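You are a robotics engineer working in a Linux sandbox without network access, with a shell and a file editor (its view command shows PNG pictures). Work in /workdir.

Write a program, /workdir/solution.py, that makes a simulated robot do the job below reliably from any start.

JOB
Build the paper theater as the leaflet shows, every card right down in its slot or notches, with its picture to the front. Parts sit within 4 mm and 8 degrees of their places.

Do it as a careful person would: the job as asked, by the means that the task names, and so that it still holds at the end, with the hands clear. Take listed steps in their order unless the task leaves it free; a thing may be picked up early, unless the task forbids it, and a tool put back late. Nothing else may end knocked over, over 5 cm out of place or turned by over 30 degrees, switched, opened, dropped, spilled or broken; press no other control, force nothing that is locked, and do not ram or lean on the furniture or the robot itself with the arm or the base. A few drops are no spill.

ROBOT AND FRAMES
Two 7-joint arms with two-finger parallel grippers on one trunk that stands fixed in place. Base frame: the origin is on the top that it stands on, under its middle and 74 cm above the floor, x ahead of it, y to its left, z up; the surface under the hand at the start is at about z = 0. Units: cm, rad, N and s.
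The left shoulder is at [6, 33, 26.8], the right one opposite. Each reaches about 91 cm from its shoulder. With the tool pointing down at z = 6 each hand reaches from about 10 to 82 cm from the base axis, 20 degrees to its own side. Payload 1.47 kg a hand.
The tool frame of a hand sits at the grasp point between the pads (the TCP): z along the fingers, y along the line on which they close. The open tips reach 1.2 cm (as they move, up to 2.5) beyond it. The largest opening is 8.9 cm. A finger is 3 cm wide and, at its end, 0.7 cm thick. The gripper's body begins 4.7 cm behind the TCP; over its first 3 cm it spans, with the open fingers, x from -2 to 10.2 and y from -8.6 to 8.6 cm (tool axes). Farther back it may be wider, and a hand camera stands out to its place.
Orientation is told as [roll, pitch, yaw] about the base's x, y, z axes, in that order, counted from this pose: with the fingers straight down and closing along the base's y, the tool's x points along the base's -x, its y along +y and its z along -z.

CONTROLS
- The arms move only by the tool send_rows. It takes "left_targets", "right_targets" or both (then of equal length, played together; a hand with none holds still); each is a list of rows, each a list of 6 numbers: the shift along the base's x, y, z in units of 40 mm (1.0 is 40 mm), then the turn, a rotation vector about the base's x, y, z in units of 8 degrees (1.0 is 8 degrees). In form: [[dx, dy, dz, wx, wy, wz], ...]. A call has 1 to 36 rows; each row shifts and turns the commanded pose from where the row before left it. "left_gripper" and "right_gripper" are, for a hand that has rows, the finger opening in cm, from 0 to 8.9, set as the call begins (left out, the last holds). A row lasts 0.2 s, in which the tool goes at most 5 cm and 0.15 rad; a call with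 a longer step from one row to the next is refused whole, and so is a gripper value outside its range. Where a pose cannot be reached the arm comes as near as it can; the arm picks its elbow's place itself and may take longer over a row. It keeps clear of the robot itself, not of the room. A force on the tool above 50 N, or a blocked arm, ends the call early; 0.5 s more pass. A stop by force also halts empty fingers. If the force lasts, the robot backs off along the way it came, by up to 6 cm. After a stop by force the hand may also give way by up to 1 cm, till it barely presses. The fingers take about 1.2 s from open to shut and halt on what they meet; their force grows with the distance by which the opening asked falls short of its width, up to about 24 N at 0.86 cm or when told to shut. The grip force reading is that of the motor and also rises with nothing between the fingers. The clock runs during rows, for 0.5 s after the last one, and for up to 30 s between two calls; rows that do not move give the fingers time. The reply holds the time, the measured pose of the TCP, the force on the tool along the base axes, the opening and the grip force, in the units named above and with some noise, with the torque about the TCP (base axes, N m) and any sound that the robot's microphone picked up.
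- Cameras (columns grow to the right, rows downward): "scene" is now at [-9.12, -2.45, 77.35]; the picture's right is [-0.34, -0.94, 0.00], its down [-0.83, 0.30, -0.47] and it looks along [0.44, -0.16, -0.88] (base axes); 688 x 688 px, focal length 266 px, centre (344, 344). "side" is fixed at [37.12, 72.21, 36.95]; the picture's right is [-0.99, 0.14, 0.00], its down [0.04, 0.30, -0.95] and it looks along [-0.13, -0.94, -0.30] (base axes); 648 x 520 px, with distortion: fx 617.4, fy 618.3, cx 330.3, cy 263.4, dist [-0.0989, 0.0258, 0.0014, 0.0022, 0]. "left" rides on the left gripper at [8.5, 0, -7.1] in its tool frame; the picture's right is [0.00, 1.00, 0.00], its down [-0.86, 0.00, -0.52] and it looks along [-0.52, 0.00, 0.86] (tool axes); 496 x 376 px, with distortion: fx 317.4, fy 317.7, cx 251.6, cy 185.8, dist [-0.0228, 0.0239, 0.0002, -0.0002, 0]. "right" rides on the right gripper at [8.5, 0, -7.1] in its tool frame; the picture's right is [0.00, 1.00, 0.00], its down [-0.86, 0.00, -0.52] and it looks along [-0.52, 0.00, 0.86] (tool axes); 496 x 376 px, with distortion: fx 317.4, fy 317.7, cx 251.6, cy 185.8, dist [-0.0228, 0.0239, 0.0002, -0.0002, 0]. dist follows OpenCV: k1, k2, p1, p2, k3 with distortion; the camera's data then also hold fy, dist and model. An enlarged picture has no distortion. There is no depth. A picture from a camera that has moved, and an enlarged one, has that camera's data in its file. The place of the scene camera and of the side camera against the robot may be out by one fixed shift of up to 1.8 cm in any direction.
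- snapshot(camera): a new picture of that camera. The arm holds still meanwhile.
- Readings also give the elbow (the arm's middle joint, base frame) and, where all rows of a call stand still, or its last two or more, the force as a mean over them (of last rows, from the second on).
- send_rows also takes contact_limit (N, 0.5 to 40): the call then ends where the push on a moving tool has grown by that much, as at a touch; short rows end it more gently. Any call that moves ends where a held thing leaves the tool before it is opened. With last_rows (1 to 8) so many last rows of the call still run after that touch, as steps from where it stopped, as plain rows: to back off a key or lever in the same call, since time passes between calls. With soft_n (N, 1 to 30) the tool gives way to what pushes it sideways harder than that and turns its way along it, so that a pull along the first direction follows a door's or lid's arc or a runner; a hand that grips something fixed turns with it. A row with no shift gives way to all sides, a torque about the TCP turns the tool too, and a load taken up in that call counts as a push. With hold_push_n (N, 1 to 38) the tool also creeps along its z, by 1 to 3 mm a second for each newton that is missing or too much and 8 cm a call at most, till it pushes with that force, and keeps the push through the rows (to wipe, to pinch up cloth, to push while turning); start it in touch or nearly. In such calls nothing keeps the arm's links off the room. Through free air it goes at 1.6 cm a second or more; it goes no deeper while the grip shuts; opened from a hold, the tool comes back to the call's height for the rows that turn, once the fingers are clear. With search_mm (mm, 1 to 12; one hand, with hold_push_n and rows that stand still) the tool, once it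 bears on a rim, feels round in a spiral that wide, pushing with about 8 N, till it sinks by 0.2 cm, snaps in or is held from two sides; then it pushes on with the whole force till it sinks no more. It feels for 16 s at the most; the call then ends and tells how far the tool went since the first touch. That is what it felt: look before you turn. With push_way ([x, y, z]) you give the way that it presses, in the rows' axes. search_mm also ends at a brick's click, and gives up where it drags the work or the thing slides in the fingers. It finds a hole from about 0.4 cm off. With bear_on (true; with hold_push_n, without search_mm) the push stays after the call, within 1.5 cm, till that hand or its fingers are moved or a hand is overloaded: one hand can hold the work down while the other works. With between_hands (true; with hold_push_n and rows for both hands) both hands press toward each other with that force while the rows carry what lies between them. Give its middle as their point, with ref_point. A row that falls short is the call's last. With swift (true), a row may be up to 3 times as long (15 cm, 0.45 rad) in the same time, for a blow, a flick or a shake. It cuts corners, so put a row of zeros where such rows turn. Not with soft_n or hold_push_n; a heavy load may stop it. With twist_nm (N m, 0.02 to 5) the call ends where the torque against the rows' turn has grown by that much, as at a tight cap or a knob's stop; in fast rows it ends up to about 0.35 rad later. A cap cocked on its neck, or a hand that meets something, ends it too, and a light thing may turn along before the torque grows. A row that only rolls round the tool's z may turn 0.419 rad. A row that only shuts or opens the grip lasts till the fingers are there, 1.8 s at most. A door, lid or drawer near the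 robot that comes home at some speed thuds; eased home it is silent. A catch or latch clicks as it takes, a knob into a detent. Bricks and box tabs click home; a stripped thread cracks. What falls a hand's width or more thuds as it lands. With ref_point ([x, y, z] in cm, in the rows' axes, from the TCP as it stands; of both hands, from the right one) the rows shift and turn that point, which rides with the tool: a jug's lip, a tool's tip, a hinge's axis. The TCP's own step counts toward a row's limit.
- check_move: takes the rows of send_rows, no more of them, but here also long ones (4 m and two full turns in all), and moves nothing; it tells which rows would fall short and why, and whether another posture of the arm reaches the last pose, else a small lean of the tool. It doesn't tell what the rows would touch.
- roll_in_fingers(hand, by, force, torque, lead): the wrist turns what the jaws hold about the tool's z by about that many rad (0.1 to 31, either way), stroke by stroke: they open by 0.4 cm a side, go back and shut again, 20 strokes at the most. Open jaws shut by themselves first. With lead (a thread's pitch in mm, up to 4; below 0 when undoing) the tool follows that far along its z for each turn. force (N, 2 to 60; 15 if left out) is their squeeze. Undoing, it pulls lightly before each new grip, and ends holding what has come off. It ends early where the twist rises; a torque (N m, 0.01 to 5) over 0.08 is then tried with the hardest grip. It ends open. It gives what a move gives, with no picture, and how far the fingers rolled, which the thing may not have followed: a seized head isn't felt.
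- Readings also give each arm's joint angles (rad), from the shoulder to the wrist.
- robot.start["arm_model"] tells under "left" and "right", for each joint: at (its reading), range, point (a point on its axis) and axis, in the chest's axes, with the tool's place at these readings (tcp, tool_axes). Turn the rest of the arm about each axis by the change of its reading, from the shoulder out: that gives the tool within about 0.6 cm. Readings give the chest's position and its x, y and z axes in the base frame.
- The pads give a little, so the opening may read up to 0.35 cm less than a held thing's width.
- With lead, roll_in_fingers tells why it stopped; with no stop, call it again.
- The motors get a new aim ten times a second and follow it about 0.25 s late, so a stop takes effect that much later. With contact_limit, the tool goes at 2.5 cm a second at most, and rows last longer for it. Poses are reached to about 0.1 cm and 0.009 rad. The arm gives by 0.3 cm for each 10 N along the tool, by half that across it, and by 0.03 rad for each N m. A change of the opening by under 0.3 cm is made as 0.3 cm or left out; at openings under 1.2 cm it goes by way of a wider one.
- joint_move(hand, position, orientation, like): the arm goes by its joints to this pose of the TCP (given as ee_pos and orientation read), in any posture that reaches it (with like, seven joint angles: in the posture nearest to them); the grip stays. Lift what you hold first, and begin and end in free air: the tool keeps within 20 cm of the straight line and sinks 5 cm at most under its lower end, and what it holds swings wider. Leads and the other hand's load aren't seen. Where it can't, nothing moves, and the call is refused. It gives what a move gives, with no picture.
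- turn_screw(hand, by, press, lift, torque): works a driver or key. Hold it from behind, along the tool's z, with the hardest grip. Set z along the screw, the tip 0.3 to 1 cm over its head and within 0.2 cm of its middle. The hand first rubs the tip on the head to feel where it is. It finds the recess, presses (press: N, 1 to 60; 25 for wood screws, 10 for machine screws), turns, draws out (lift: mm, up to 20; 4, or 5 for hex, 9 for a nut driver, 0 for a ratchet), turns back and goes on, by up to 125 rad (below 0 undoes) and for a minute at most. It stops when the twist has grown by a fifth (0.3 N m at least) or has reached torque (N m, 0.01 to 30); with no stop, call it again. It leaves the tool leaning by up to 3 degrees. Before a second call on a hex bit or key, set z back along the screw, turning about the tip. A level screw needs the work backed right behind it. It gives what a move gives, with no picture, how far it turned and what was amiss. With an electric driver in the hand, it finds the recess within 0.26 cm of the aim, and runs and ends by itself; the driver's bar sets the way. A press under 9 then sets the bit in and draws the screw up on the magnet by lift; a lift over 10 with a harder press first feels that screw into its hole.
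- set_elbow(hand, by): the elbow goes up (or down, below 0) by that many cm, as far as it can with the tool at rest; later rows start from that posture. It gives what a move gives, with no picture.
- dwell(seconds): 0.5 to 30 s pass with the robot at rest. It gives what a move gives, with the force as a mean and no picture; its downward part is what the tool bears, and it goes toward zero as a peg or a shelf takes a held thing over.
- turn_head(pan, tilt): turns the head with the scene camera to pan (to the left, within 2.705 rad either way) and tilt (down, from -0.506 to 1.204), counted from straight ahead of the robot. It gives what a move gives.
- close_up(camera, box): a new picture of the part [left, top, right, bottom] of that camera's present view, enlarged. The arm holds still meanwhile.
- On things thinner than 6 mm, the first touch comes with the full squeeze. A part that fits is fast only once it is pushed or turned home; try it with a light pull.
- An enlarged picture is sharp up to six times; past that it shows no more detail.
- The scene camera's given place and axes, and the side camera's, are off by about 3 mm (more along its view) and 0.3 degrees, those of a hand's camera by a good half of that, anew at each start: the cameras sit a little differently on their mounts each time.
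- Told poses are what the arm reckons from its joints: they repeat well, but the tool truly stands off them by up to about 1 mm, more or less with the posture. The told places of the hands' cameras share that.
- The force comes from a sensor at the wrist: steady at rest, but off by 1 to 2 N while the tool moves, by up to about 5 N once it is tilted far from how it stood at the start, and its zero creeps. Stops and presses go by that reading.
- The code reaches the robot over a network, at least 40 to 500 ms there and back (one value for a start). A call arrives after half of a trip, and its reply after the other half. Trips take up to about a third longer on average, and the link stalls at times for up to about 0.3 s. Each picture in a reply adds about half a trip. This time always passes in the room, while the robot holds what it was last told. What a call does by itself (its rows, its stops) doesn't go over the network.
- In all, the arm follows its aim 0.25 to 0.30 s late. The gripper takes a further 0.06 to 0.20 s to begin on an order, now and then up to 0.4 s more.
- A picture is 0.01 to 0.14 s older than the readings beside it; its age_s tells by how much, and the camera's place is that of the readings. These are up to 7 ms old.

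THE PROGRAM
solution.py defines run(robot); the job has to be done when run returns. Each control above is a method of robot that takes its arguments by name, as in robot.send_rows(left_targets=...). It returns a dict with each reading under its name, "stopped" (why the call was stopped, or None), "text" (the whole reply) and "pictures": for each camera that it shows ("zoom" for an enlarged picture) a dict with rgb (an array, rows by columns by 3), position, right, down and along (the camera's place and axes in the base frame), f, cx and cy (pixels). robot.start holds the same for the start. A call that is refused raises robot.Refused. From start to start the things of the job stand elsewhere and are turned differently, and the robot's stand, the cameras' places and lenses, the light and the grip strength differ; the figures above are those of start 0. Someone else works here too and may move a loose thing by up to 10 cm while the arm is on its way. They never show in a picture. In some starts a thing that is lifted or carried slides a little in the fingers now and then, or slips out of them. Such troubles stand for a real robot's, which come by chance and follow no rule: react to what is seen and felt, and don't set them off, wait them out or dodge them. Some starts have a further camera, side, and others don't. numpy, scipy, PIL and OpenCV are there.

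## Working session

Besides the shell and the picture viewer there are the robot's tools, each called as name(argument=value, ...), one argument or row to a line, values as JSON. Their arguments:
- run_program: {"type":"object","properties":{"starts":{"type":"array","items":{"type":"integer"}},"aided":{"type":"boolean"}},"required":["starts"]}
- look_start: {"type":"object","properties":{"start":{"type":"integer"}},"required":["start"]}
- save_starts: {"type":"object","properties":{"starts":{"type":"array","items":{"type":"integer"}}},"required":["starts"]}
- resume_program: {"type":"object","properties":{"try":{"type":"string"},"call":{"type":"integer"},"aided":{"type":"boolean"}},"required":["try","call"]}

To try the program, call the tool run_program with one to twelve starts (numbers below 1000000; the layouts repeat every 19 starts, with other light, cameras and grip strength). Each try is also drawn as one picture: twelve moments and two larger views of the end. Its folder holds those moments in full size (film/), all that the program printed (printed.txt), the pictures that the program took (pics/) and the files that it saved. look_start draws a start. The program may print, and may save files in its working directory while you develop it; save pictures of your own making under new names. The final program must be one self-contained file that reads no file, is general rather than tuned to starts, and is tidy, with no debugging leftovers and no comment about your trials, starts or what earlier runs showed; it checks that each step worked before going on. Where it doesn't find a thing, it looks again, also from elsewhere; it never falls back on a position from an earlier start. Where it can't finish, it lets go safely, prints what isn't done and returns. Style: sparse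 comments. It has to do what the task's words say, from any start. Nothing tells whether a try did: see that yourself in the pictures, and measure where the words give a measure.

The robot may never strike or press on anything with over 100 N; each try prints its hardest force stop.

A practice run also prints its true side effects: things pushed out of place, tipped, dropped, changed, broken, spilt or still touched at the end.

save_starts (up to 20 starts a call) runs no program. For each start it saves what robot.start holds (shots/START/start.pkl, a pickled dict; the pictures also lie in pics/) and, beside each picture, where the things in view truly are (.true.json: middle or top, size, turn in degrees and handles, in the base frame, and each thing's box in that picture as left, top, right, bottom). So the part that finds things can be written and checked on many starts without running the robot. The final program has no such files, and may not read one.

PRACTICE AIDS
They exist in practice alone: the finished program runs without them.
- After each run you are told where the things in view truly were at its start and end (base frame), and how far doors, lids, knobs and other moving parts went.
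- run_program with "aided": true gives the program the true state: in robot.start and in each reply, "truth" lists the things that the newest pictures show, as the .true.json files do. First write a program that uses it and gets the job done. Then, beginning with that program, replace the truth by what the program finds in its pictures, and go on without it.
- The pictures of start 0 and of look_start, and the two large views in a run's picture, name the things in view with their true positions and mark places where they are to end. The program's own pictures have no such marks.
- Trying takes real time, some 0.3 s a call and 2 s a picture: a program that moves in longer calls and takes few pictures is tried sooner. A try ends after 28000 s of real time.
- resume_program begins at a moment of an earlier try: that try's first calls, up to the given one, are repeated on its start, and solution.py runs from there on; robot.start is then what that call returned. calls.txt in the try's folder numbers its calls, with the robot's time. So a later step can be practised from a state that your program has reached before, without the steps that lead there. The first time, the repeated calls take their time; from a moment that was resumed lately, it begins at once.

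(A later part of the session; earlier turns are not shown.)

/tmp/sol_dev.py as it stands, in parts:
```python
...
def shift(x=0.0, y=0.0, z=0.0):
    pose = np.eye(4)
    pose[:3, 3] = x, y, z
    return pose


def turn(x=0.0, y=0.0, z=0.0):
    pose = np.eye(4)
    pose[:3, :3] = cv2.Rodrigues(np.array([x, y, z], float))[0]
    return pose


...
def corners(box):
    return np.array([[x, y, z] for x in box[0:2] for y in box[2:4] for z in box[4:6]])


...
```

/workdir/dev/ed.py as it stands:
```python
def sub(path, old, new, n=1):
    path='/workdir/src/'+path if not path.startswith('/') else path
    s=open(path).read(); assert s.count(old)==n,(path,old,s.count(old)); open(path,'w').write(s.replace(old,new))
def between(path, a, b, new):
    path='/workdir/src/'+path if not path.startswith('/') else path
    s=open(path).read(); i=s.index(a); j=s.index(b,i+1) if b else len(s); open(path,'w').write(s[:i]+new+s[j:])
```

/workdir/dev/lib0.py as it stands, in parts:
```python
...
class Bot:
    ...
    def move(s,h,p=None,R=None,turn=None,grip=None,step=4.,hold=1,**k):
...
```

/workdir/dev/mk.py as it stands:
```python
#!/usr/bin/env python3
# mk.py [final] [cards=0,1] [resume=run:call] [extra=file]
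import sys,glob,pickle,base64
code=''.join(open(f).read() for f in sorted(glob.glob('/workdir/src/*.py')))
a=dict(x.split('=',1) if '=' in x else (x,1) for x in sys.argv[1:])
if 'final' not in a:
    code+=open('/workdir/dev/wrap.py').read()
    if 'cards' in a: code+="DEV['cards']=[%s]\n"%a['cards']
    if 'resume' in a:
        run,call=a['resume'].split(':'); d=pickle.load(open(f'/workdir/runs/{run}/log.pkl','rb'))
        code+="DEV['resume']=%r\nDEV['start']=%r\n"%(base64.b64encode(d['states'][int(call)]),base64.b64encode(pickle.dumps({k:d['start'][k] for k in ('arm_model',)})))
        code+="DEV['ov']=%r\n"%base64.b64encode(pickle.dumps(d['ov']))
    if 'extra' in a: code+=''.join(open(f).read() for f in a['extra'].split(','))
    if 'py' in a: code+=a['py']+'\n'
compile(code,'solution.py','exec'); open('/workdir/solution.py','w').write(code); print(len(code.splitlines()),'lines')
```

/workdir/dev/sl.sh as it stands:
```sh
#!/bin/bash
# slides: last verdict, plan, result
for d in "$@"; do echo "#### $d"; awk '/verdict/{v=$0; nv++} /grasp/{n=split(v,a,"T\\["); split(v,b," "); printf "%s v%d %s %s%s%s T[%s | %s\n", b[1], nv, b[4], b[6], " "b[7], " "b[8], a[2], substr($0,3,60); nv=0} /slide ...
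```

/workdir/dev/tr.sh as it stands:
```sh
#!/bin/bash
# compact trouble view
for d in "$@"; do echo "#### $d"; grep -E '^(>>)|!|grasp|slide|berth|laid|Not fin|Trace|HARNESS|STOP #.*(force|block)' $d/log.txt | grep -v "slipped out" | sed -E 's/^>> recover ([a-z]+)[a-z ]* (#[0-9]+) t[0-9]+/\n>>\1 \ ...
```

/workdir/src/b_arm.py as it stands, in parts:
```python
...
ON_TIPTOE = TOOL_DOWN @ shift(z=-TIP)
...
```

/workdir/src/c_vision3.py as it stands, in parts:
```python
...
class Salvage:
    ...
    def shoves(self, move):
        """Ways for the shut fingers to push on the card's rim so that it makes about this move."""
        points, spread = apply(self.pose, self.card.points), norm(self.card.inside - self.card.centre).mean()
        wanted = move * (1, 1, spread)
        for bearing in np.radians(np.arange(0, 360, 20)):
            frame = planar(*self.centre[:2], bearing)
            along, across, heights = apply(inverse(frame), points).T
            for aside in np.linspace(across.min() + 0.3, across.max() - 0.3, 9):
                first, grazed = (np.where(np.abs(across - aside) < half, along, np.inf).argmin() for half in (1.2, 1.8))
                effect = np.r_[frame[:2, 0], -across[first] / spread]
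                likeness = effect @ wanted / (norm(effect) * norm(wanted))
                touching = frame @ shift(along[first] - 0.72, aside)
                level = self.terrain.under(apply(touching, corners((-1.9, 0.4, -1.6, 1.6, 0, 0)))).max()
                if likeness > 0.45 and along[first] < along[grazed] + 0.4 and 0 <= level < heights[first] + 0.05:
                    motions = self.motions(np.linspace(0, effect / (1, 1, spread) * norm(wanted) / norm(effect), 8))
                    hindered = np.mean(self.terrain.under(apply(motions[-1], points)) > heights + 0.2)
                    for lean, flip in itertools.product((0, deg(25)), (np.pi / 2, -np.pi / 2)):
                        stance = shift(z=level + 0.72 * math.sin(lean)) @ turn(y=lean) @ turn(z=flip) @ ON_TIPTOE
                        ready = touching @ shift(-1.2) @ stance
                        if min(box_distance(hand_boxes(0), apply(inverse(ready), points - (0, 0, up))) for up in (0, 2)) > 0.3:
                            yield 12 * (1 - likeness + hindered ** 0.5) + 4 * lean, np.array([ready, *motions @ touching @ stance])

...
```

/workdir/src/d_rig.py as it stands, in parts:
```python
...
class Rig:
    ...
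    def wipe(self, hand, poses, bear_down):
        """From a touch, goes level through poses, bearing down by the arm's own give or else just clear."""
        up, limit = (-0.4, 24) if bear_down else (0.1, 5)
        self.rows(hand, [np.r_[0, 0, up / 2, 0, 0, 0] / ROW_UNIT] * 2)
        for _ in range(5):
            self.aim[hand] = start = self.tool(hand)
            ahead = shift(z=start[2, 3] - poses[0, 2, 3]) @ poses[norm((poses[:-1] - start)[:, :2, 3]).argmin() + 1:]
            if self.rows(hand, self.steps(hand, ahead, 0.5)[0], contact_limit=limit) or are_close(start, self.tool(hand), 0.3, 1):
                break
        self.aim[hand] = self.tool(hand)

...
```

resume_program(
  try="039_start69",
  call=552,
  aided=true,
)

```text
start 69: the program ran to its end; ended at 1689 s after 159 calls; force stops 0; side effects: none; picture: runs/042_start69/film.png
truly, at the start (base frame, cm): theater base middle [30.8, 1.1, 1.1], turned -162.0 degrees; night sky card middle [39.0, -31.3, 7.5], turned -91.0 degrees; hill card middle [33.2, 26.2, 4.3], turned -93.0 degrees; pine tree card middle [31.4, -36.3, 5.2], turned -91.0 degrees; cottage card middle [25.8, 22.6, 4.4], turned -93.0 degrees; hedgehog card middle [31.6, -26.8, 3.2], turned -91.0 degrees; toadstool card middle [26.3, 31.6, 3.6], turned -93.0 degrees; fence card middle [24.3, -31.0, 2.4], turned -91.0 degrees; stage arch middle [37.1, 26.0, 7.5], turned -93.0 degrees; notched rail middle [22.4, 26.8, 2.2], turned -93.0 degrees; notched rail middle [27.9, -31.1, 2.2], turned -91.0 degrees; moon hanger middle [35.1, -31.2, 4.0], turned -91.0 degrees; cloud hanger middle [29.6, 26.4, 3.3], turned -93.0 degrees; leaflet middle [57.7, -0.4, 13.3], turned -83.0 degrees; black dauber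 middle [40.3, 43.5, 3.9], turned -105.0 degrees; mini mister middle [33.3, 43.5, 4.1], turned -90.0 degrees
truly, at the end (base frame, cm): theater base middle [30.7, 1.4, 1.1], turned -162.0 degrees; night sky card middle [32.6, -4.2, 7.7], turned -162.0 degrees; hill card middle [31.8, -2.0, 4.5], turned -162.0 degrees; pine tree card middle [35.4, 1.8, 5.3], turned -162.0 degrees; cottage card middle [27.9, -0.8, 4.6], turned -162.0 degrees; hedgehog card middle [31.5, 3.0, 3.4], turned -162.0 degrees; toadstool card middle [25.0, 0.8, 3.8], turned -162.0 degrees; fence card middle [29.6, 4.9, 2.6], turned -162.0 degrees; stage arch middle [28.8, 7.1, 7.7], turned -162.0 degrees; notched rail middle [38.4, 4.0, 14.2], turned -71.0 degrees; notched rail middle [23.2, -1.0, 14.2], turned -72.0 degrees; moon hanger middle [28.1, -22.9, 0.2], turned -122.0 degrees; cloud hanger middle [29.6, 26.4, 3.3], turned -93.0 degrees; flower page middle [17.8, -75.3, 1.5], turned -92.0 degrees; heart page middle [8.8, -75.3, 1.5], turned -88.0 degrees
Not finished, because test over. Not in place: moon hanger, TRUTH bad=2: night -0.02 -0.09 0.00 y-1 t0 | hill 0.04 -0.03 END t1689 calls 159 pics 6 cpu 3
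```

```bash
cd /workdir; grep -E "VAR|STOP #|Error|Trace|!" runs/042_start69/log.txt | cut -c1-150
```

```text
VAR back 1 z 2.44 2.52 2.54 card 7.6 stops 1.6 1.9 2.3 2.7 3.4 4.5 5.5 6.4 7.3 8.0
VAR back -1 z 2.44 2.55 2.51 card 8.0 stops
VAR back low 1 z 2.44 2.44 2.45 card 7.9 stops
VAR back low -1 z 2.44 2.44 2.44 card 7.9 stops
VAR back slow 1 z 2.43 2.53 2.53 card 3.4 stops 0.8 1.1 1.4 1.5 1.9 2.2 2.6 3.1 3.7 3.9
VAR back slow -1 z 2.44 2.53 2.57 card 7.1 stops 7.8
VAR back25 1 z 2.39 2.52 2.47 card 4.3 stops 1.0 1.6 1.9 2.1 2.5 3.1 3.4 3.9 4.3 4.6
VAR back25 -1 z 2.38 2.50 2.43 card 7.8 stops
VAR side 1 z 2.45 2.55 2.50 card 8.0 stops
VAR side -1 z 2.45 2.54 2.52 card 8.0 stops
VAR side25 1 z 2.84 2.94 2.98 card 7.9 stops
VAR side25 -1 z 2.83 2.94 2.89 card 7.9 stops
VAR side open 1 z 2.76 2.79 2.78 card 8.0 stops
VAR side open -1 z 2.52 2.59 2.60 card 8.0 stops
VAR pad 1 z 2.72 2.73 2.75 card 8.0 stops
VAR pad -1 z 2.72 2.72 2.74 card 8.0 stops
   ! #156 advance: GivenUp test over
```

```bash
cd /workdir; export OMP_NUM_THREADS=1 OPENBLAS_NUM_THREADS=1; cat > /tmp/e4.py <<'EOF'
import sys; sys.path.insert(0,'dev')
from ed import *
f='c_vision3.py'
sub(f,'"""Ways for the shut fingers to push on the card\'s rim so that it makes about this move."""','"""Ways for the side of the shut fingers to push on the card\'s rim so that it makes about this move."""')
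sub(f,'for half in (1.2, 1.8))','for half in (0.5, 1))')
sub(f,'touching = frame @ shift(along[first] - 0.72, aside)','touching = frame @ shift(along[first], aside)')
sub(f,'corners((-1.9, 0.4, -1.6, 1.6, 0, 0))','corners((-4.3, -0.6, -0.8, 0.8, 0, 0))')
sub(f,'(np.pi / 2, -np.pi / 2)):\n                        stance = shift(z=level + 0.72 * math.sin(lean)) @ turn(y=lean) @ turn(z=flip) @ ON_TIPTOE','(0, np.pi)):\n                        stance = shift(z=level) @ turn(y=lean) @ shift(-1.55) @ turn(z=flip) @ ON_TIPTOE')
sub(f,'touching @ shift(-1.2) @ stance','touching @ shift(-1) @ stance')
sub('d_rig.py','else (0.1, 5)','else (0.07, 4)')
EOF
python3 /tmp/e4.py && python3 dev/mk.py resume=038_start63:432 cards=10
```

```text
2632 lines
```

resume_program(
  try="038_start63",
  call=432,
  aided=true,
)

```text
start 63: the program ran to its end; ended at 2045 s after 336 calls; force stops 0; side effects: none; picture: runs/043_start63/film.png
truly, at the start (base frame, cm): theater base middle [27.4, -11.0, 1.1], turned -1.0 degrees; night sky card middle [37.3, -32.5, 7.5], turned -90.0 degrees; hill card middle [38.4, 13.4, 4.3], turned -93.0 degrees; pine tree card middle [29.9, -37.7, 5.2], turned -90.0 degrees; cottage card middle [31.0, 9.8, 4.4], turned -93.0 degrees; hedgehog card middle [29.8, -28.2, 3.2], turned -90.0 degrees; toadstool card middle [31.5, 18.8, 3.6], turned -93.0 degrees; fence card middle [22.7, -32.5, 2.4], turned -90.0 degrees; stage arch middle [42.3, 13.2, 7.5], turned -93.0 degrees; notched rail middle [27.6, 14.0, 2.2], turned -93.0 degrees; notched rail middle [26.3, -32.5, 2.2], turned -90.0 degrees; moon hanger middle [33.5, -32.5, 4.0], turned -90.0 degrees; cloud hanger middle [34.8, 13.6, 3.3], turned -93.0 degrees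; card holder middle [34.8, 13.6, 0.9], turned -93.0 degrees; card holder middle [29.9, -32.5, 0.9], turned -90.0 degrees; leaflet middle [61.9, 2.4, 13.3], turned -81.0 degrees
truly, at the end (base frame, cm): theater base middle [27.5, -11.1, 1.1], turned -2.0 degrees; night sky card middle [27.7, -5.1, 7.7], turned -2.0 degrees; hill card middle [27.5, -7.5, 4.5], turned -2.0 degrees; pine tree card middle [22.9, -9.8, 5.3], turned -1.0 degrees; cottage card middle [30.9, -10.0, 4.6], turned -2.0 degrees; hedgehog card middle [26.1, -12.3, 3.4], turned -2.0 degrees; toadstool card middle [33.0, -12.4, 3.8], turned -1.0 degrees; fence card middle [27.4, -14.7, 2.6], turned -2.0 degrees; stage arch middle [27.4, -17.1, 7.7], turned -2.0 degrees; notched rail middle [19.6, -10.9, 14.2], turned -92.0 degrees; notched rail middle [35.5, -11.3, 14.2], turned -92.0 degrees; moon hanger middle [27.6, -8.7, 12.8], turned -2.0 degrees; cloud hanger middle [34.7, 13.6, 3.3], turned -93.0 degrees
Not finished, because a card has left its place and could no TRUTH bad=1: night 0.04 0.00 0.00 y-1 t0 | hill -0.09 -0.00 END t2045 calls 336 pics 71 cpu 397
```

```bash
cd /workdir; dev/sl.sh runs/043_start63 | head -70
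```

```text
#### runs/043_start63
#22 v1 r1.33 c(40.9 -29.4 1.2) T[39.4, -29.4, 1.8] y-78 t119 | grasp right c34.2 lean 165 tip(2.6 1.1) pitch 40 z[ 0.29 0.
 slide right c3.9 n9 shove lean 0 turn -9 to c(46.6 -31.5 1.2)
 #28 wiped err [0.04 0.05 0.07] [9. 3. 3.] F [-0.4, -1.3, 0.2]
#37 v1 r1.20 c(44.4 -30.4 0.2) T[42.7, -30.4, 0.2] y-81 t90 | no grasp
 slide right c3.9 n9 press lean 0 turn -0 to c(51.9 -35.0 0.2)
 #44 wiped err [ 0.07 0.17 -0.02] [-4. -0. 6.] F [-2.1, 1.5, 8.9]
#53 v1 r1.25 c(51.5 -34.6 0.2) T[49.7, -34.6, 0.2] y-81 t90 | no grasp
 slide right c6.1 n9 shove lean 0 turn 46 to c(54.2 -36.8 0.2)
 #61 wiped err [-0.01 -0. 0.04] [-2. 2. -0.] F [-0.1, -1.2, 0.3]
#70 v1 r1.13 c(52.8 -34.6 0.2) T[51.0, -34.9, 0.2] y-72 t90 | no grasp
 slide right c6.0 n9 shove lean 0 turn 54 to c(50.7 -35.4 0.2)
 #80 wiped err [-0. -0.04 0.01] [-2. -1. -0.] F [0.1, -1.1, 0.2]
#89 v1 r1.37 c(50.2 -37.2 0.1) T[48.9, -38.4, 0.2] y-30 t90 | no grasp
 slide right c6.1 n9 shove lean 0 turn 43 to c(53.9 -38.6 0.1)
 #96 wiped err [-0.05 0.1 0. ] [2. 3. 0.] F [0.3, -1.5, 0.7]
#105 v1 r1.40 c(52.8 -37.6 0.1) T[52.0, -39.0, 0.2] y-13 t90 | no grasp
 slide right c4.9 n9 shove lean 0 turn 53 to c(50.9 -39.2 0.1)
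 #114 wiped err [ 0.05 -0.06 0.08] [ 2. 3. -1.] F [0.4, -1.0, 0.6]
#123 v1 r1.30 c(53.0 -40.5 0.4) T[53.2, -42.2, 0.2] y20 t90 | no grasp
 slide right c5.9 n9 shove lean 0 turn 36 to c(52.7 -42.1 0.4)
 #130 wiped err [0.01 0.01 0.03] [ 2. 1. -4.] F [-0.1, -1.0, 0.5]
#139 v1 r1.27 c(54.0 -42.9 0.5) T[55.1, -44.2, 0.2] y46 t90 | no grasp
 slide right c7.2 n55 press lean 0 turn 0 to c(0.0 -51.2 0.5)
 #149 wiped err [-0.06 0.02 -0.63] [-4. -2. -0.] F [2.5, -2.4, 4.4]
#183 v6 r1.24 c(41.0 -51.3 0.2) T[41.7, -52.7, 0.2] y35 t90 | no grasp
 slide right c5.3 n30 press lean 0 turn 0 to c(12.4 -51.2 0.2)
 #191 wiped err [ 0.03 -0.02 -0.33] [6. 2. 2.] F [2.6, -0.9, 4.6]
#210 v2 r1.28 c(23.9 -51.5 0.2) T[24.4, -53.0, 0.2] y25 t90 | no grasp
 slide right c5.1 n13 press lean 0 turn 0 to c(12.5 -52.5 0.2)
 #217 wiped err [ 0.22 -0.13 0.01] [-2. -3. 2.] F [4.6, -0.6, 11.8]
#229 v1 r1.36 c(13.0 -52.6 0.2) T[13.5, -54.1, 0.2] y25 t90 | no grasp
 slide right c8.0 n9 shove lean 0 turn 2 to c(9.3 -51.3 0.2)
 #236 wiped err [-0.03 0.04 0.04] [-1. -2. -4.] F [0.1, -1.4, 0.5]
#245 v1 r1.24 c(11.1 -52.5 0.2) T[11.6, -54.0, 0.2] y20 t90 | no grasp
 slide right c8.9 n9 shove lean 0 turn 5 to c(8.7 -50.5 0.2)
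 #252 wiped err [-0.04 0.01 0.09] [-4. -2. 7.] F [0.3, -1.0, 0.6]
#261 v1 r1.19 c(8.8 -50.4 0.2) T[9.3, -51.9, 0.2] y22 t90 | no grasp
 slide right c5.8 n11 press lean 0 turn 0 to c(-0.7 -50.5 0.2)
 #268 wiped err [ 0.28 -0.03 -0.02] [-9. -7. -0.] F [4.8, 0.2, 12.2]
#277 v1 r1.18 c(1.1 -50.9 0.4) T[1.3, -52.4, 0.2] y20 t90 | grasp right c12.8 lean -45 tip(-8.2 6.5) pitch -0 z[ 0.91 -0
Not finished, because a card has left its place and could not be put back. Not in place: cloud hanger.
```

```bash
cd /workdir; export OMP_NUM_THREADS=1 OPENBLAS_NUM_THREADS=1; ls runs | tail -4; cp -r src bak/src_v11; rm -rf runs/034_*/pics runs/037_*/pics runs/04[0-3]_*/pics; python3 dev/mk.py extra=dev/x_drop.py "py=DROPS=random_drops(list(RNG.choice(NAMES,3,replace=False)), (0.2, 0.45, 0.35))"
```

```text
040_start69
041_start62
042_start69
043_start63
2658 lines
```

```bash
cd /workdir && wc -l src/*.py solution.py && tail -30 solution.py && cat dev/mk.py && ls runs | tail -5
```

```text
   314 src/a_kit.py
   345 src/b_arm.py
   369 src/c_vision.py
   275 src/c_vision2.py
   348 src/c_vision3.py
   122 src/d_rig.py
   669 src/e_job.py
  2658 solution.py
  5100 total

RNG = np.random.default_rng()
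def let_slip(b, toward=None):
    h = b.hand; row = np.zeros(6)
    if toward is not None:
        way = toward[:3, 3] - b.rig.tool(h)[:3, 3]; row[:3] = way / max(norm(way), 8) * RNG.uniform(1, 3.5) / 4
    b.rig.rows(h, [row] * 3, **{h + '_gripper': 0.62}); b.rig.aim[h] = b.rig.tool(h)
    b.rig.rows(h, [np.zeros(6)] * 3); b.rig.fingers(h, 0)
    b.check_grip()
def maybe_drop(b, stage, posture=None):
    if b.card is None or DROPS.get(b.card.name, (None,))[0] != stage: return
    _, f = DROPS.pop(b.card.name); h = b.hand; print('  HARNESS drop', stage, '%.2f' % f)
    if stage == 'lift':
        lowest = b.planner.gaps(h, b.rig.joints(h)[None], b.load(h))[2][0]
        b.rig.rise(h, (CRUISE - lowest) * (0.45 + 0.55 * f)); return let_slip(b)
    q = b.rig.joints(h); arm = b.planner.arms[h]
    _travel(b, h, q + f * (posture - q)); let_slip(b, arm.tool_poses((q + min(f + 0.2, 1) * (posture - q))[None])[0])
_travel, _clear = Builder.travel, Builder.clear_upward
def travel(self, hand, posture):
    if self.load(hand) is not None:
        maybe_drop(self, 'show' if any(np.allclose(s.posture, posture) for s in self.planner.show_stations(hand, self.load(hand))) else 'base', posture)
    return _travel(self, hand, posture)
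def clear_upward(self, hand):
    if self.load(hand) is not None: maybe_drop(self, 'lift')
    return _clear(self, hand)
Builder.travel, Builder.clear_upward = travel, clear_upward
NAMES = [c.name for c in make_kit()[2]]
def random_drops(names, p=(0.4, 0.3, 0.3)): return {n: (RNG.choice(['lift', 'show', 'base'], p=p), RNG.uniform(0, 1)) for n in names}
DROPS = {}
DROPS=random_drops(list(RNG.choice(NAMES,3,replace=False)), (0.2, 0.45, 0.35))
#!/usr/bin/env python3
# mk.py [final] [cards=0,1] [resume=run:call] [extra=file]
import sys,glob,pickle,base64
code=''.join(open(f).read() for f in sorted(glob.glob('/workdir/src/*.py')))
a=dict(x.split('=',1) if '=' in x else (x,1) for x in sys.argv[1:])
if 'final' not in a:
    code+=open('/workdir/dev/wrap.py').read()
    if 'cards' in a: code+="DEV['cards']=[%s]\n"%a['cards']
    if 'resume' in a:
        run,call=a['resume'].split(':'); d=pickle.load(open(f'/workdir/runs/{run}/log.pkl','rb'))
        code+="DEV['resume']=%r\nDEV['start']=%r\n"%(base64.b64encode(d['states'][int(call)]),base64.b64encode(pickle.dumps({k:d['start'][k] for k in ('arm_model',)})))
        code+="DEV['ov']=%r\n"%base64.b64encode(pickle.dumps(d['ov']))
    if 'extra' in a: code+=''.join(open(f).read() for f in a['extra'].split(','))
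    if 'py' in a: code+=a['py']+'\n'
compile(code,'solution.py','exec'); open('/workdir/solution.py','w').write(code); print(len(code.splitlines()),'lines')
039_start72
040_start69
041_start62
042_start69
043_start63
```

run_program(
  starts=[73,74,75,76,77,78],
  aided=true,
)

```text
start 73: the program ran to its end; ended at 2281 s after 1019 calls; force stops 0; side effects: none; picture: runs/044_start73/film.png
truly, at the start (base frame, cm): theater base middle [27.5, -7.1, 1.1], turned -176.0 degrees; night sky card middle [43.4, -30.4, 7.5], turned -81.0 degrees; hill card middle [30.6, 22.1, 4.3], turned -103.0 degrees; pine tree card middle [36.8, -36.7, 5.2], turned -81.0 degrees; cottage card middle [22.7, 19.8, 4.4], turned -103.0 degrees; hedgehog card middle [35.3, -27.3, 3.2], turned -81.0 degrees; toadstool card middle [24.7, 28.6, 3.6], turned -103.0 degrees; fence card middle [28.9, -32.7, 2.4], turned -81.0 degrees; stage arch middle [34.4, 21.3, 7.5], turned -103.0 degrees; notched rail middle [20.1, 24.5, 2.2], turned -103.0 degrees; notched rail middle [32.4, -32.2, 2.2], turned -81.0 degrees; moon hanger middle [39.6, -31.0, 4.0], turned -81.0 degrees; cloud hanger middle [27.1, 22.9, 3.3], turned -103.0 degrees; mini mister middle [38.3, 43.5, 4.1], turned -90.0 degrees; card holder middle [27.1, 22.9, 0.9], turned -103.0 degrees; leaflet middle [61.4, -9.3, 13.3], turned -89.0 degrees
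truly, at the end (base frame, cm): theater base middle [27.4, -8.9, 1.1], turned 178.0 degrees; night sky card middle [27.4, -14.6, 8.5], turned 178.0 degrees; hill card middle [27.3, -12.5, 4.5], turned 178.0 degrees; pine tree card middle [32.0, -10.4, 5.3], turned 178.0 degrees; cottage card middle [23.9, -10.0, 4.6], turned 178.0 degrees; hedgehog card middle [28.7, -7.8, 3.4], turned 178.0 degrees; toadstool card middle [21.8, -7.6, 3.8], turned 178.0 degrees; fence card middle [27.5, -5.3, 2.6], turned 178.0 degrees; stage arch middle [27.6, -1.7, 7.5], turned 178.0 degrees; notched rail middle [35.0, -8.4, 15.1], turned -92.0 degrees; notched rail middle [19.0, -8.0, 13.9], turned -92.0 degrees; moon hanger middle [27.1, -10.7, 13.3], turned 179.0 degrees; cloud hanger middle [28.9, -29.5, 2.0], turned -172.0 degrees; dauber cap middle [24.3, 57.5, 1.0], turned 90.0 degrees; dauber cap middle [24.3, 50.5, 1.0], turned 90.0 degrees; heart page middle [13.8, -75.3, 1.5], turned -88.0 degrees
Not finished, because the theater base was not found. Not in TRUTH bad=6: BAD night -0.20 -0.30 0.80 y0 t6 | hill -0.03 0 END t2281 calls 1019 pics 235 cpu 399

start 74: the program ran to its end; ended at 1697 s after 693 calls; force stops 0; side effects: none; picture: runs/044_start74/film.png
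truly, at the start (base frame, cm): theater base middle [28.9, 1.9, 1.1], turned -82.0 degrees; night sky card middle [44.7, -24.8, 7.5], turned -94.0 degrees; hill card middle [36.6, 29.6, 4.3], turned -117.0 degrees; pine tree card middle [36.9, -29.5, 5.2], turned -94.0 degrees; cottage card middle [28.3, 29.3, 4.4], turned -117.0 degrees; hedgehog card middle [37.6, -20.0, 3.2], turned -94.0 degrees; toadstool card middle [32.4, 37.4, 3.6], turned -117.0 degrees; fence card middle [30.1, -23.9, 2.4], turned -94.0 degrees; stage arch middle [40.0, 27.9, 7.5], turned -117.0 degrees; notched rail middle [27.0, 34.5, 2.2], turned -117.0 degrees; notched rail middle [33.7, -24.1, 2.2], turned -94.0 degrees; moon hanger middle [40.9, -24.6, 4.0], turned -94.0 degrees; cloud hanger middle [33.4, 31.3, 3.3], turned -117.0 degrees; leaflet middle [60.4, 15.3, 13.3], turned -81.0 degrees; black dauber middle [45.3, 48.5, 3.9], turned -105.0 degrees; mini mister middle [38.3, 48.5, 4.1], turned -90.0 degrees
truly, at the end (base frame, cm): theater base middle [29.3, 2.0, 1.1], turned -80.0 degrees; night sky card middle [35.2, 3.0, 7.7], turned -80.0 degrees; hill card middle [32.9, 2.6, 4.5], turned -80.0 degrees; pine tree card middle [29.7, 6.7, 5.3], turned -80.0 degrees; cottage card middle [31.1, -1.2, 4.6], turned -80.0 degrees; hedgehog card middle [27.9, 3.0, 3.4], turned -80.0 degrees; toadstool card middle [29.1, -3.8, 3.8], turned -80.0 degrees; fence card middle [25.8, 1.3, 2.6], turned -80.0 degrees; stage arch middle [23.4, 0.9, 7.7], turned -80.0 degrees; notched rail middle [27.9, 9.9, 14.2], turned -170.0 degrees; notched rail middle [30.7, -5.9, 14.2], turned 10.0 degrees; moon hanger middle [31.7, 2.4, 12.8], turned -80.0 degrees; cloud hanger middle [27.0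, 1.6, 13.5], turned -80.0 degrees; dauber cap middle [24.3, 62.5, 1.0], turned 90.0 degrees; heart page middle [13.8, -70.3, 1.5], turned -88.0 degrees; dauber cap middle [24.3, 55.5, 1.0], turned 90.0 degrees
TRUTH bad=0: night 0.07 -0.02 0.00 y-0 t0 | hill 0.05 0.05 0 END t1697 calls 693 pics 152 cpu 384

start 75: the program ran to its end; ended at 2772 s after 1018 calls; force stops 0; side effects: none; picture: runs/044_start75/film.png
truly, at the start (base frame, cm): theater base middle [34.9, -7.3, 1.1], turned -4.0 degrees; night sky card middle [35.5, -33.4, 7.5], turned -81.0 degrees; hill card middle [30.3, 19.3, 4.3], turned -62.0 degrees; pine tree card middle [29.0, -39.8, 5.2], turned -81.0 degrees; cottage card middle [25.9, 12.4, 4.4], turned -62.0 degrees; hedgehog card middle [27.5, -30.4, 3.2], turned -81.0 degrees; toadstool card middle [21.6, 20.3, 3.6], turned -62.0 degrees; fence card middle [21.1, -35.8, 2.4], turned -81.0 degrees; stage arch middle [33.7, 21.2, 7.5], turned -62.0 degrees; notched rail middle [20.9, 14.2, 2.2], turned -62.0 degrees; notched rail middle [24.6, -35.2, 2.2], turned -81.0 degrees; moon hanger middle [31.7, -34.1, 4.0], turned -81.0 degrees; cloud hanger middle [27.2, 17.6, 3.3], turned -62.0 degrees; card holder middle [27.2, 17.6, 0.9], turned -62.0 degrees; leaflet middle [63.4, 2.8, 13.3], turned -95.0 degrees; mini mister middle [38.3, 38.5, 4.1], turned -90.0 degrees
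truly, at the end (base frame, cm): theater base middle [35.3, -6.8, 1.1], turned -6.0 degrees; night sky card middle [36.0, -0.8, 7.7], turned -6.0 degrees; hill card middle [35.7, -3.2, 4.5], turned -6.0 degrees; pine tree card middle [30.9, -5.1, 5.3], turned -7.0 degrees; cottage card middle [38.7, -6.0, 4.6], turned -6.0 degrees; hedgehog card middle [33.9, -7.9, 3.4], turned -6.0 degrees; toadstool card middle [40.7, -8.6, 3.8], turned -7.0 degrees; fence card middle [34.9, -10.4, 2.6], turned -6.0 degrees; stage arch middle [34.7, -12.8, 7.7], turned -6.0 degrees; notched rail middle [27.4, -6.0, 14.2], turned 84.0 degrees; notched rail middle [43.3, -7.7, 14.2], turned -96.0 degrees; moon hanger middle [35.6, -4.4, 12.8], turned -6.0 degrees; cloud hanger middle [35.1, -9.2, 13.5], turned -6.0 degrees; dauber cap middle [24.3, 52.5, 1.0], turned 90.0 degrees
TRUTH bad=0: night 0.09 0.04 0.00 y-0 t0 | hill 0.03 0.02 0. END t2772 calls 1018 pics 225 cpu 652

start 76: the program ran to its end; ended at 1921 s after 686 calls; force stops 0; side effects: none; picture: runs/044_start76/film.png
truly, at the start (base frame, cm): theater base middle [36.8, -12.0, 1.1], turned -136.0 degrees; night sky card middle [31.7, -38.8, 7.5], turned -77.0 degrees; hill card middle [42.5, 14.6, 4.3], turned -110.0 degrees; pine tree card middle [25.6, -45.6, 5.2], turned -77.0 degrees; cottage card middle [34.4, 13.4, 4.4], turned -110.0 degrees; hedgehog card middle [23.5, -36.3, 3.2], turned -77.0 degrees; toadstool card middle [37.5, 21.8, 3.6], turned -110.0 degrees; fence card middle [17.4, -42.1, 2.4], turned -77.0 degrees; stage arch middle [46.2, 13.3, 7.5], turned -110.0 degrees; notched rail middle [32.4, 18.4, 2.2], turned -110.0 degrees; notched rail middle [20.9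, -41.3, 2.2], turned -77.0 degrees; moon hanger middle [28.0, -39.7, 4.0], turned -77.0 degrees; cloud hanger middle [39.2, 15.9, 3.3], turned -110.0 degrees; leaflet middle [63.5, -13.0, 13.3], turned -89.0 degrees; card holder middle [39.2, 15.9, 0.9], turned -110.0 degrees; mini mister middle [38.3, 33.5, 4.1], turned -90.0 degrees
truly, at the end (base frame, cm): theater base middle [36.7, -11.9, 1.1], turned -136.0 degrees; night sky card middle [40.9, -16.2, 7.7], turned -136.0 degrees; hill card middle [39.3, -14.5, 4.5], turned -136.0 degrees; pine tree card middle [40.8, -9.6, 5.3], turned -136.0 degrees; cottage card middle [35.1, -15.1, 4.6], turned -136.0 degrees; hedgehog card middle [36.9, -10.1, 3.4], turned -136.0 degrees; toadstool card middle [31.8, -14.9, 3.8], turned -136.0 degrees; fence card middle [34.2, -9.3, 2.6], turned -136.0 degrees; stage arch middle [32.6, -7.5, 7.7], turned -136.0 degrees; notched rail middle [42.5, -6.3, 14.2], turned 134.0 degrees; notched rail middle [31.0, -17.4, 14.2], turned -46.0 degrees; moon hanger middle [38.5, -13.5, 12.8], turned -136.0 degrees; cloud hanger middle [35.1, -10.1, 13.5], turned -136.0 degrees
TRUTH bad=0: night -0.04 0.01 0.00 y0 t0 | hill -0.07 0.08 0 END t1920 calls 686 pics 151 cpu 279

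start 77: the program ran to its end; ended at 3304 s after 1297 calls; force stops 0; side effects: none; picture: runs/044_start77/film.png
truly, at the start (base frame, cm): theater base middle [29.4, 1.8, 1.1], turned -14.0 degrees; night sky card middle [35.3, -22.2, 7.5], turned -91.0 degrees; hill card middle [30.9, 27.5, 4.3], turned -77.0 degrees; pine tree card middle [27.8, -27.3, 5.2], turned -91.0 degrees; cottage card middle [24.8, 21.9, 4.4], turned -77.0 degrees; hedgehog card middle [27.9, -17.8, 3.2], turned -91.0 degrees; toadstool card middle [22.8, 30.7, 3.6], turned -77.0 degrees; fence card middle [20.6, -22.0, 2.4], turned -91.0 degrees; stage arch middle [34.7, 28.3, 7.5], turned -77.0 degrees; notched rail middle [20.4, 25.0, 2.2], turned -77.0 degrees; notched rail middle [24.2, -22.0, 2.2], turned -91.0 degrees; moon hanger middle [31.4, -22.2, 4.0], turned -91.0 degrees; cloud hanger middle [27.4, 26.6, 3.3], turned -77.0 degrees; mini mister middle [38.3, 48.5, 4.1], turned -90.0 degrees; black dauber middle [45.3, 48.5, 3.9], turned -105.0 degrees; stamp scrubber middle [31.3, 48.5, 3.1], turned -60.0 degrees
truly, at the end (base frame, cm): theater base middle [29.2, 1.8, 1.1], turned -15.0 degrees; night sky card middle [30.7, 7.6, 7.7], turned -15.0 degrees; hill card middle [30.2, 5.3, 4.5], turned -15.0 degrees; pine tree card middle [25.1, 4.1, 5.3], turned -15.0 degrees; cottage card middle [32.8, 2.1, 4.6], turned -15.0 degrees; hedgehog card middle [27.7, 1.0, 3.4], turned -15.0 degrees; toadstool card middle [34.4, -0.8, 3.8], turned -15.0 degrees; fence card middle [28.4, -1.7, 2.6], turned -15.0 degrees; stage arch middle [27.7, -4.0, 7.7], turned -15.0 degrees; notched rail middle [21.5, 3.8, 14.2], turned 75.0 degrees; notched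 rail middle [37.0, -0.2, 14.2], turned -105.0 degrees; moon hanger middle [29.8, 4.1, 12.8], turned -15.0 degrees; cloud hanger middle [28.7, -0.5, 13.5], turned -15.0 degrees; heart page middle [13.8, -70.3, 1.5], turned -88.0 degrees; dauber cap middle [24.3, 62.5, 1.0], turned 90.0 degrees; dauber cap middle [24.3, 55.5, 1.0], turned 90.0 degrees
TRUTH bad=0: night -0.04 -0.01 0.00 y-0 t0 | hill 0.07 0.04 END t3303 calls 1297 pics 244 cpu 749

start 78: the program ran to its end; ended at 3256 s after 1235 calls; force stops 0; side effects: none; picture: runs/044_start78/film.png
truly, at the start (base frame, cm): theater base middle [26.0, -2.0, 1.1], turned -4.0 degrees; night sky card middle [43.3, -31.2, 7.5], turned -102.0 degrees; hill card middle [38.7, 25.5, 4.3], turned -91.0 degrees; pine tree card middle [35.0, -34.8, 5.2], turned -102.0 degrees; cottage card middle [31.4, 21.7, 4.4], turned -91.0 degrees; hedgehog card middle [36.9, -25.5, 3.2], turned -102.0 degrees; toadstool card middle [31.6, 30.7, 3.6], turned -91.0 degrees; fence card middle [29.0, -28.3, 2.4], turned -102.0 degrees; stage arch middle [42.5, 25.4, 7.5], turned -91.0 degrees; notched rail middle [27.9, 25.7, 2.2], turned -91.0 degrees; notched rail middle [32.5, -29.0, 2.2], turned -102.0 degrees; moon hanger middle [39.6, -30.5, 4.0], turned -102.0 degrees; cloud hanger middle [35.1, 25.6, 3.3], turned -91.0 degrees; leaflet middle [62.0, -8.5, 13.3], turned -92.0 degrees; card holder middle [35.1, 25.6, 0.9], turned -91.0 degrees; mini mister middle [38.3, 43.5, 4.1], turned -90.0 degrees
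truly, at the end (base frame, cm): theater base middle [26.0, -2.1, 1.1], turned -4.0 degrees; night sky card middle [26.5, 3.9, 7.7], turned -4.0 degrees; hill card middle [26.3, 1.5, 4.5], turned -4.0 degrees; pine tree card middle [21.5, -0.6, 5.3], turned -4.0 degrees; cottage card middle [29.5, -1.1, 4.6], turned -4.0 degrees; hedgehog card middle [24.7, -3.2, 3.4], turned -4.0 degrees; toadstool card middle [31.5, -3.7, 3.8], turned -4.0 degrees; fence card middle [25.8, -5.7, 2.6], turned -4.0 degrees; stage arch middle [25.6, -8.1, 7.7], turned -4.0 degrees; notched rail middle [18.1, -1.5, 14.2], turned -94.0 degrees; notched rail middle [34.0, -2.7, 14.2], turned -94.0 degrees; moon hanger middle [26.2, 0.3, 12.8], turned -4.0 degrees; cloud hanger middle [25.9, -4.5, 13.5], turned -4.0 degrees; heart page middle [13.8, -75.3, 1.5], turned -88.0 degrees
TRUTH bad=0: night 0.07 0.02 0.00 y0 t0 | hill 0.04 0.01 0.0 END t3255 calls 1235 pics 242 cpu 793
```

```bash
cd /workdir && dev/tr.sh runs/044_start73 | cut -c1-220 | tail -70
```

```text
#### runs/044_start73
 HARNESS drop lift 0.24
>>cottage #153| berth holder of the stage arch (3.98 -3.60 0.00°) True
HARNESS drop show 0.97
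>>moon #377| no grasp| slide right c8.1 n6 press lean 25 turn 0 to c(0.1 -15.7 0.2)
>>moon #402| no grasp| slide right c9.8 n9 shove lean 25 turn 20 to c(-2.5 -13.5 0.1)
>>moon #422| no grasp| slide right c11.0 n9 shove lean 25 turn 24 to c(-2.2 -16.1 0.1)
>>moon #444| grasp right c6.1 lean 0 tip(-6.2 4.9) pitch -0 -> base| ! #474 look: Moved the base is not where it was
HARNESS drop base 0.68
>>cloud #527| grasp right c7.2 lean 30 tip(2.4 4.5) pitch 20 -> base| ! #561 look: Moved the base is not where it was| ! #575 look: Moved the base is not where it was| ! #587 find: the base was not found| ! #599 find: th
```

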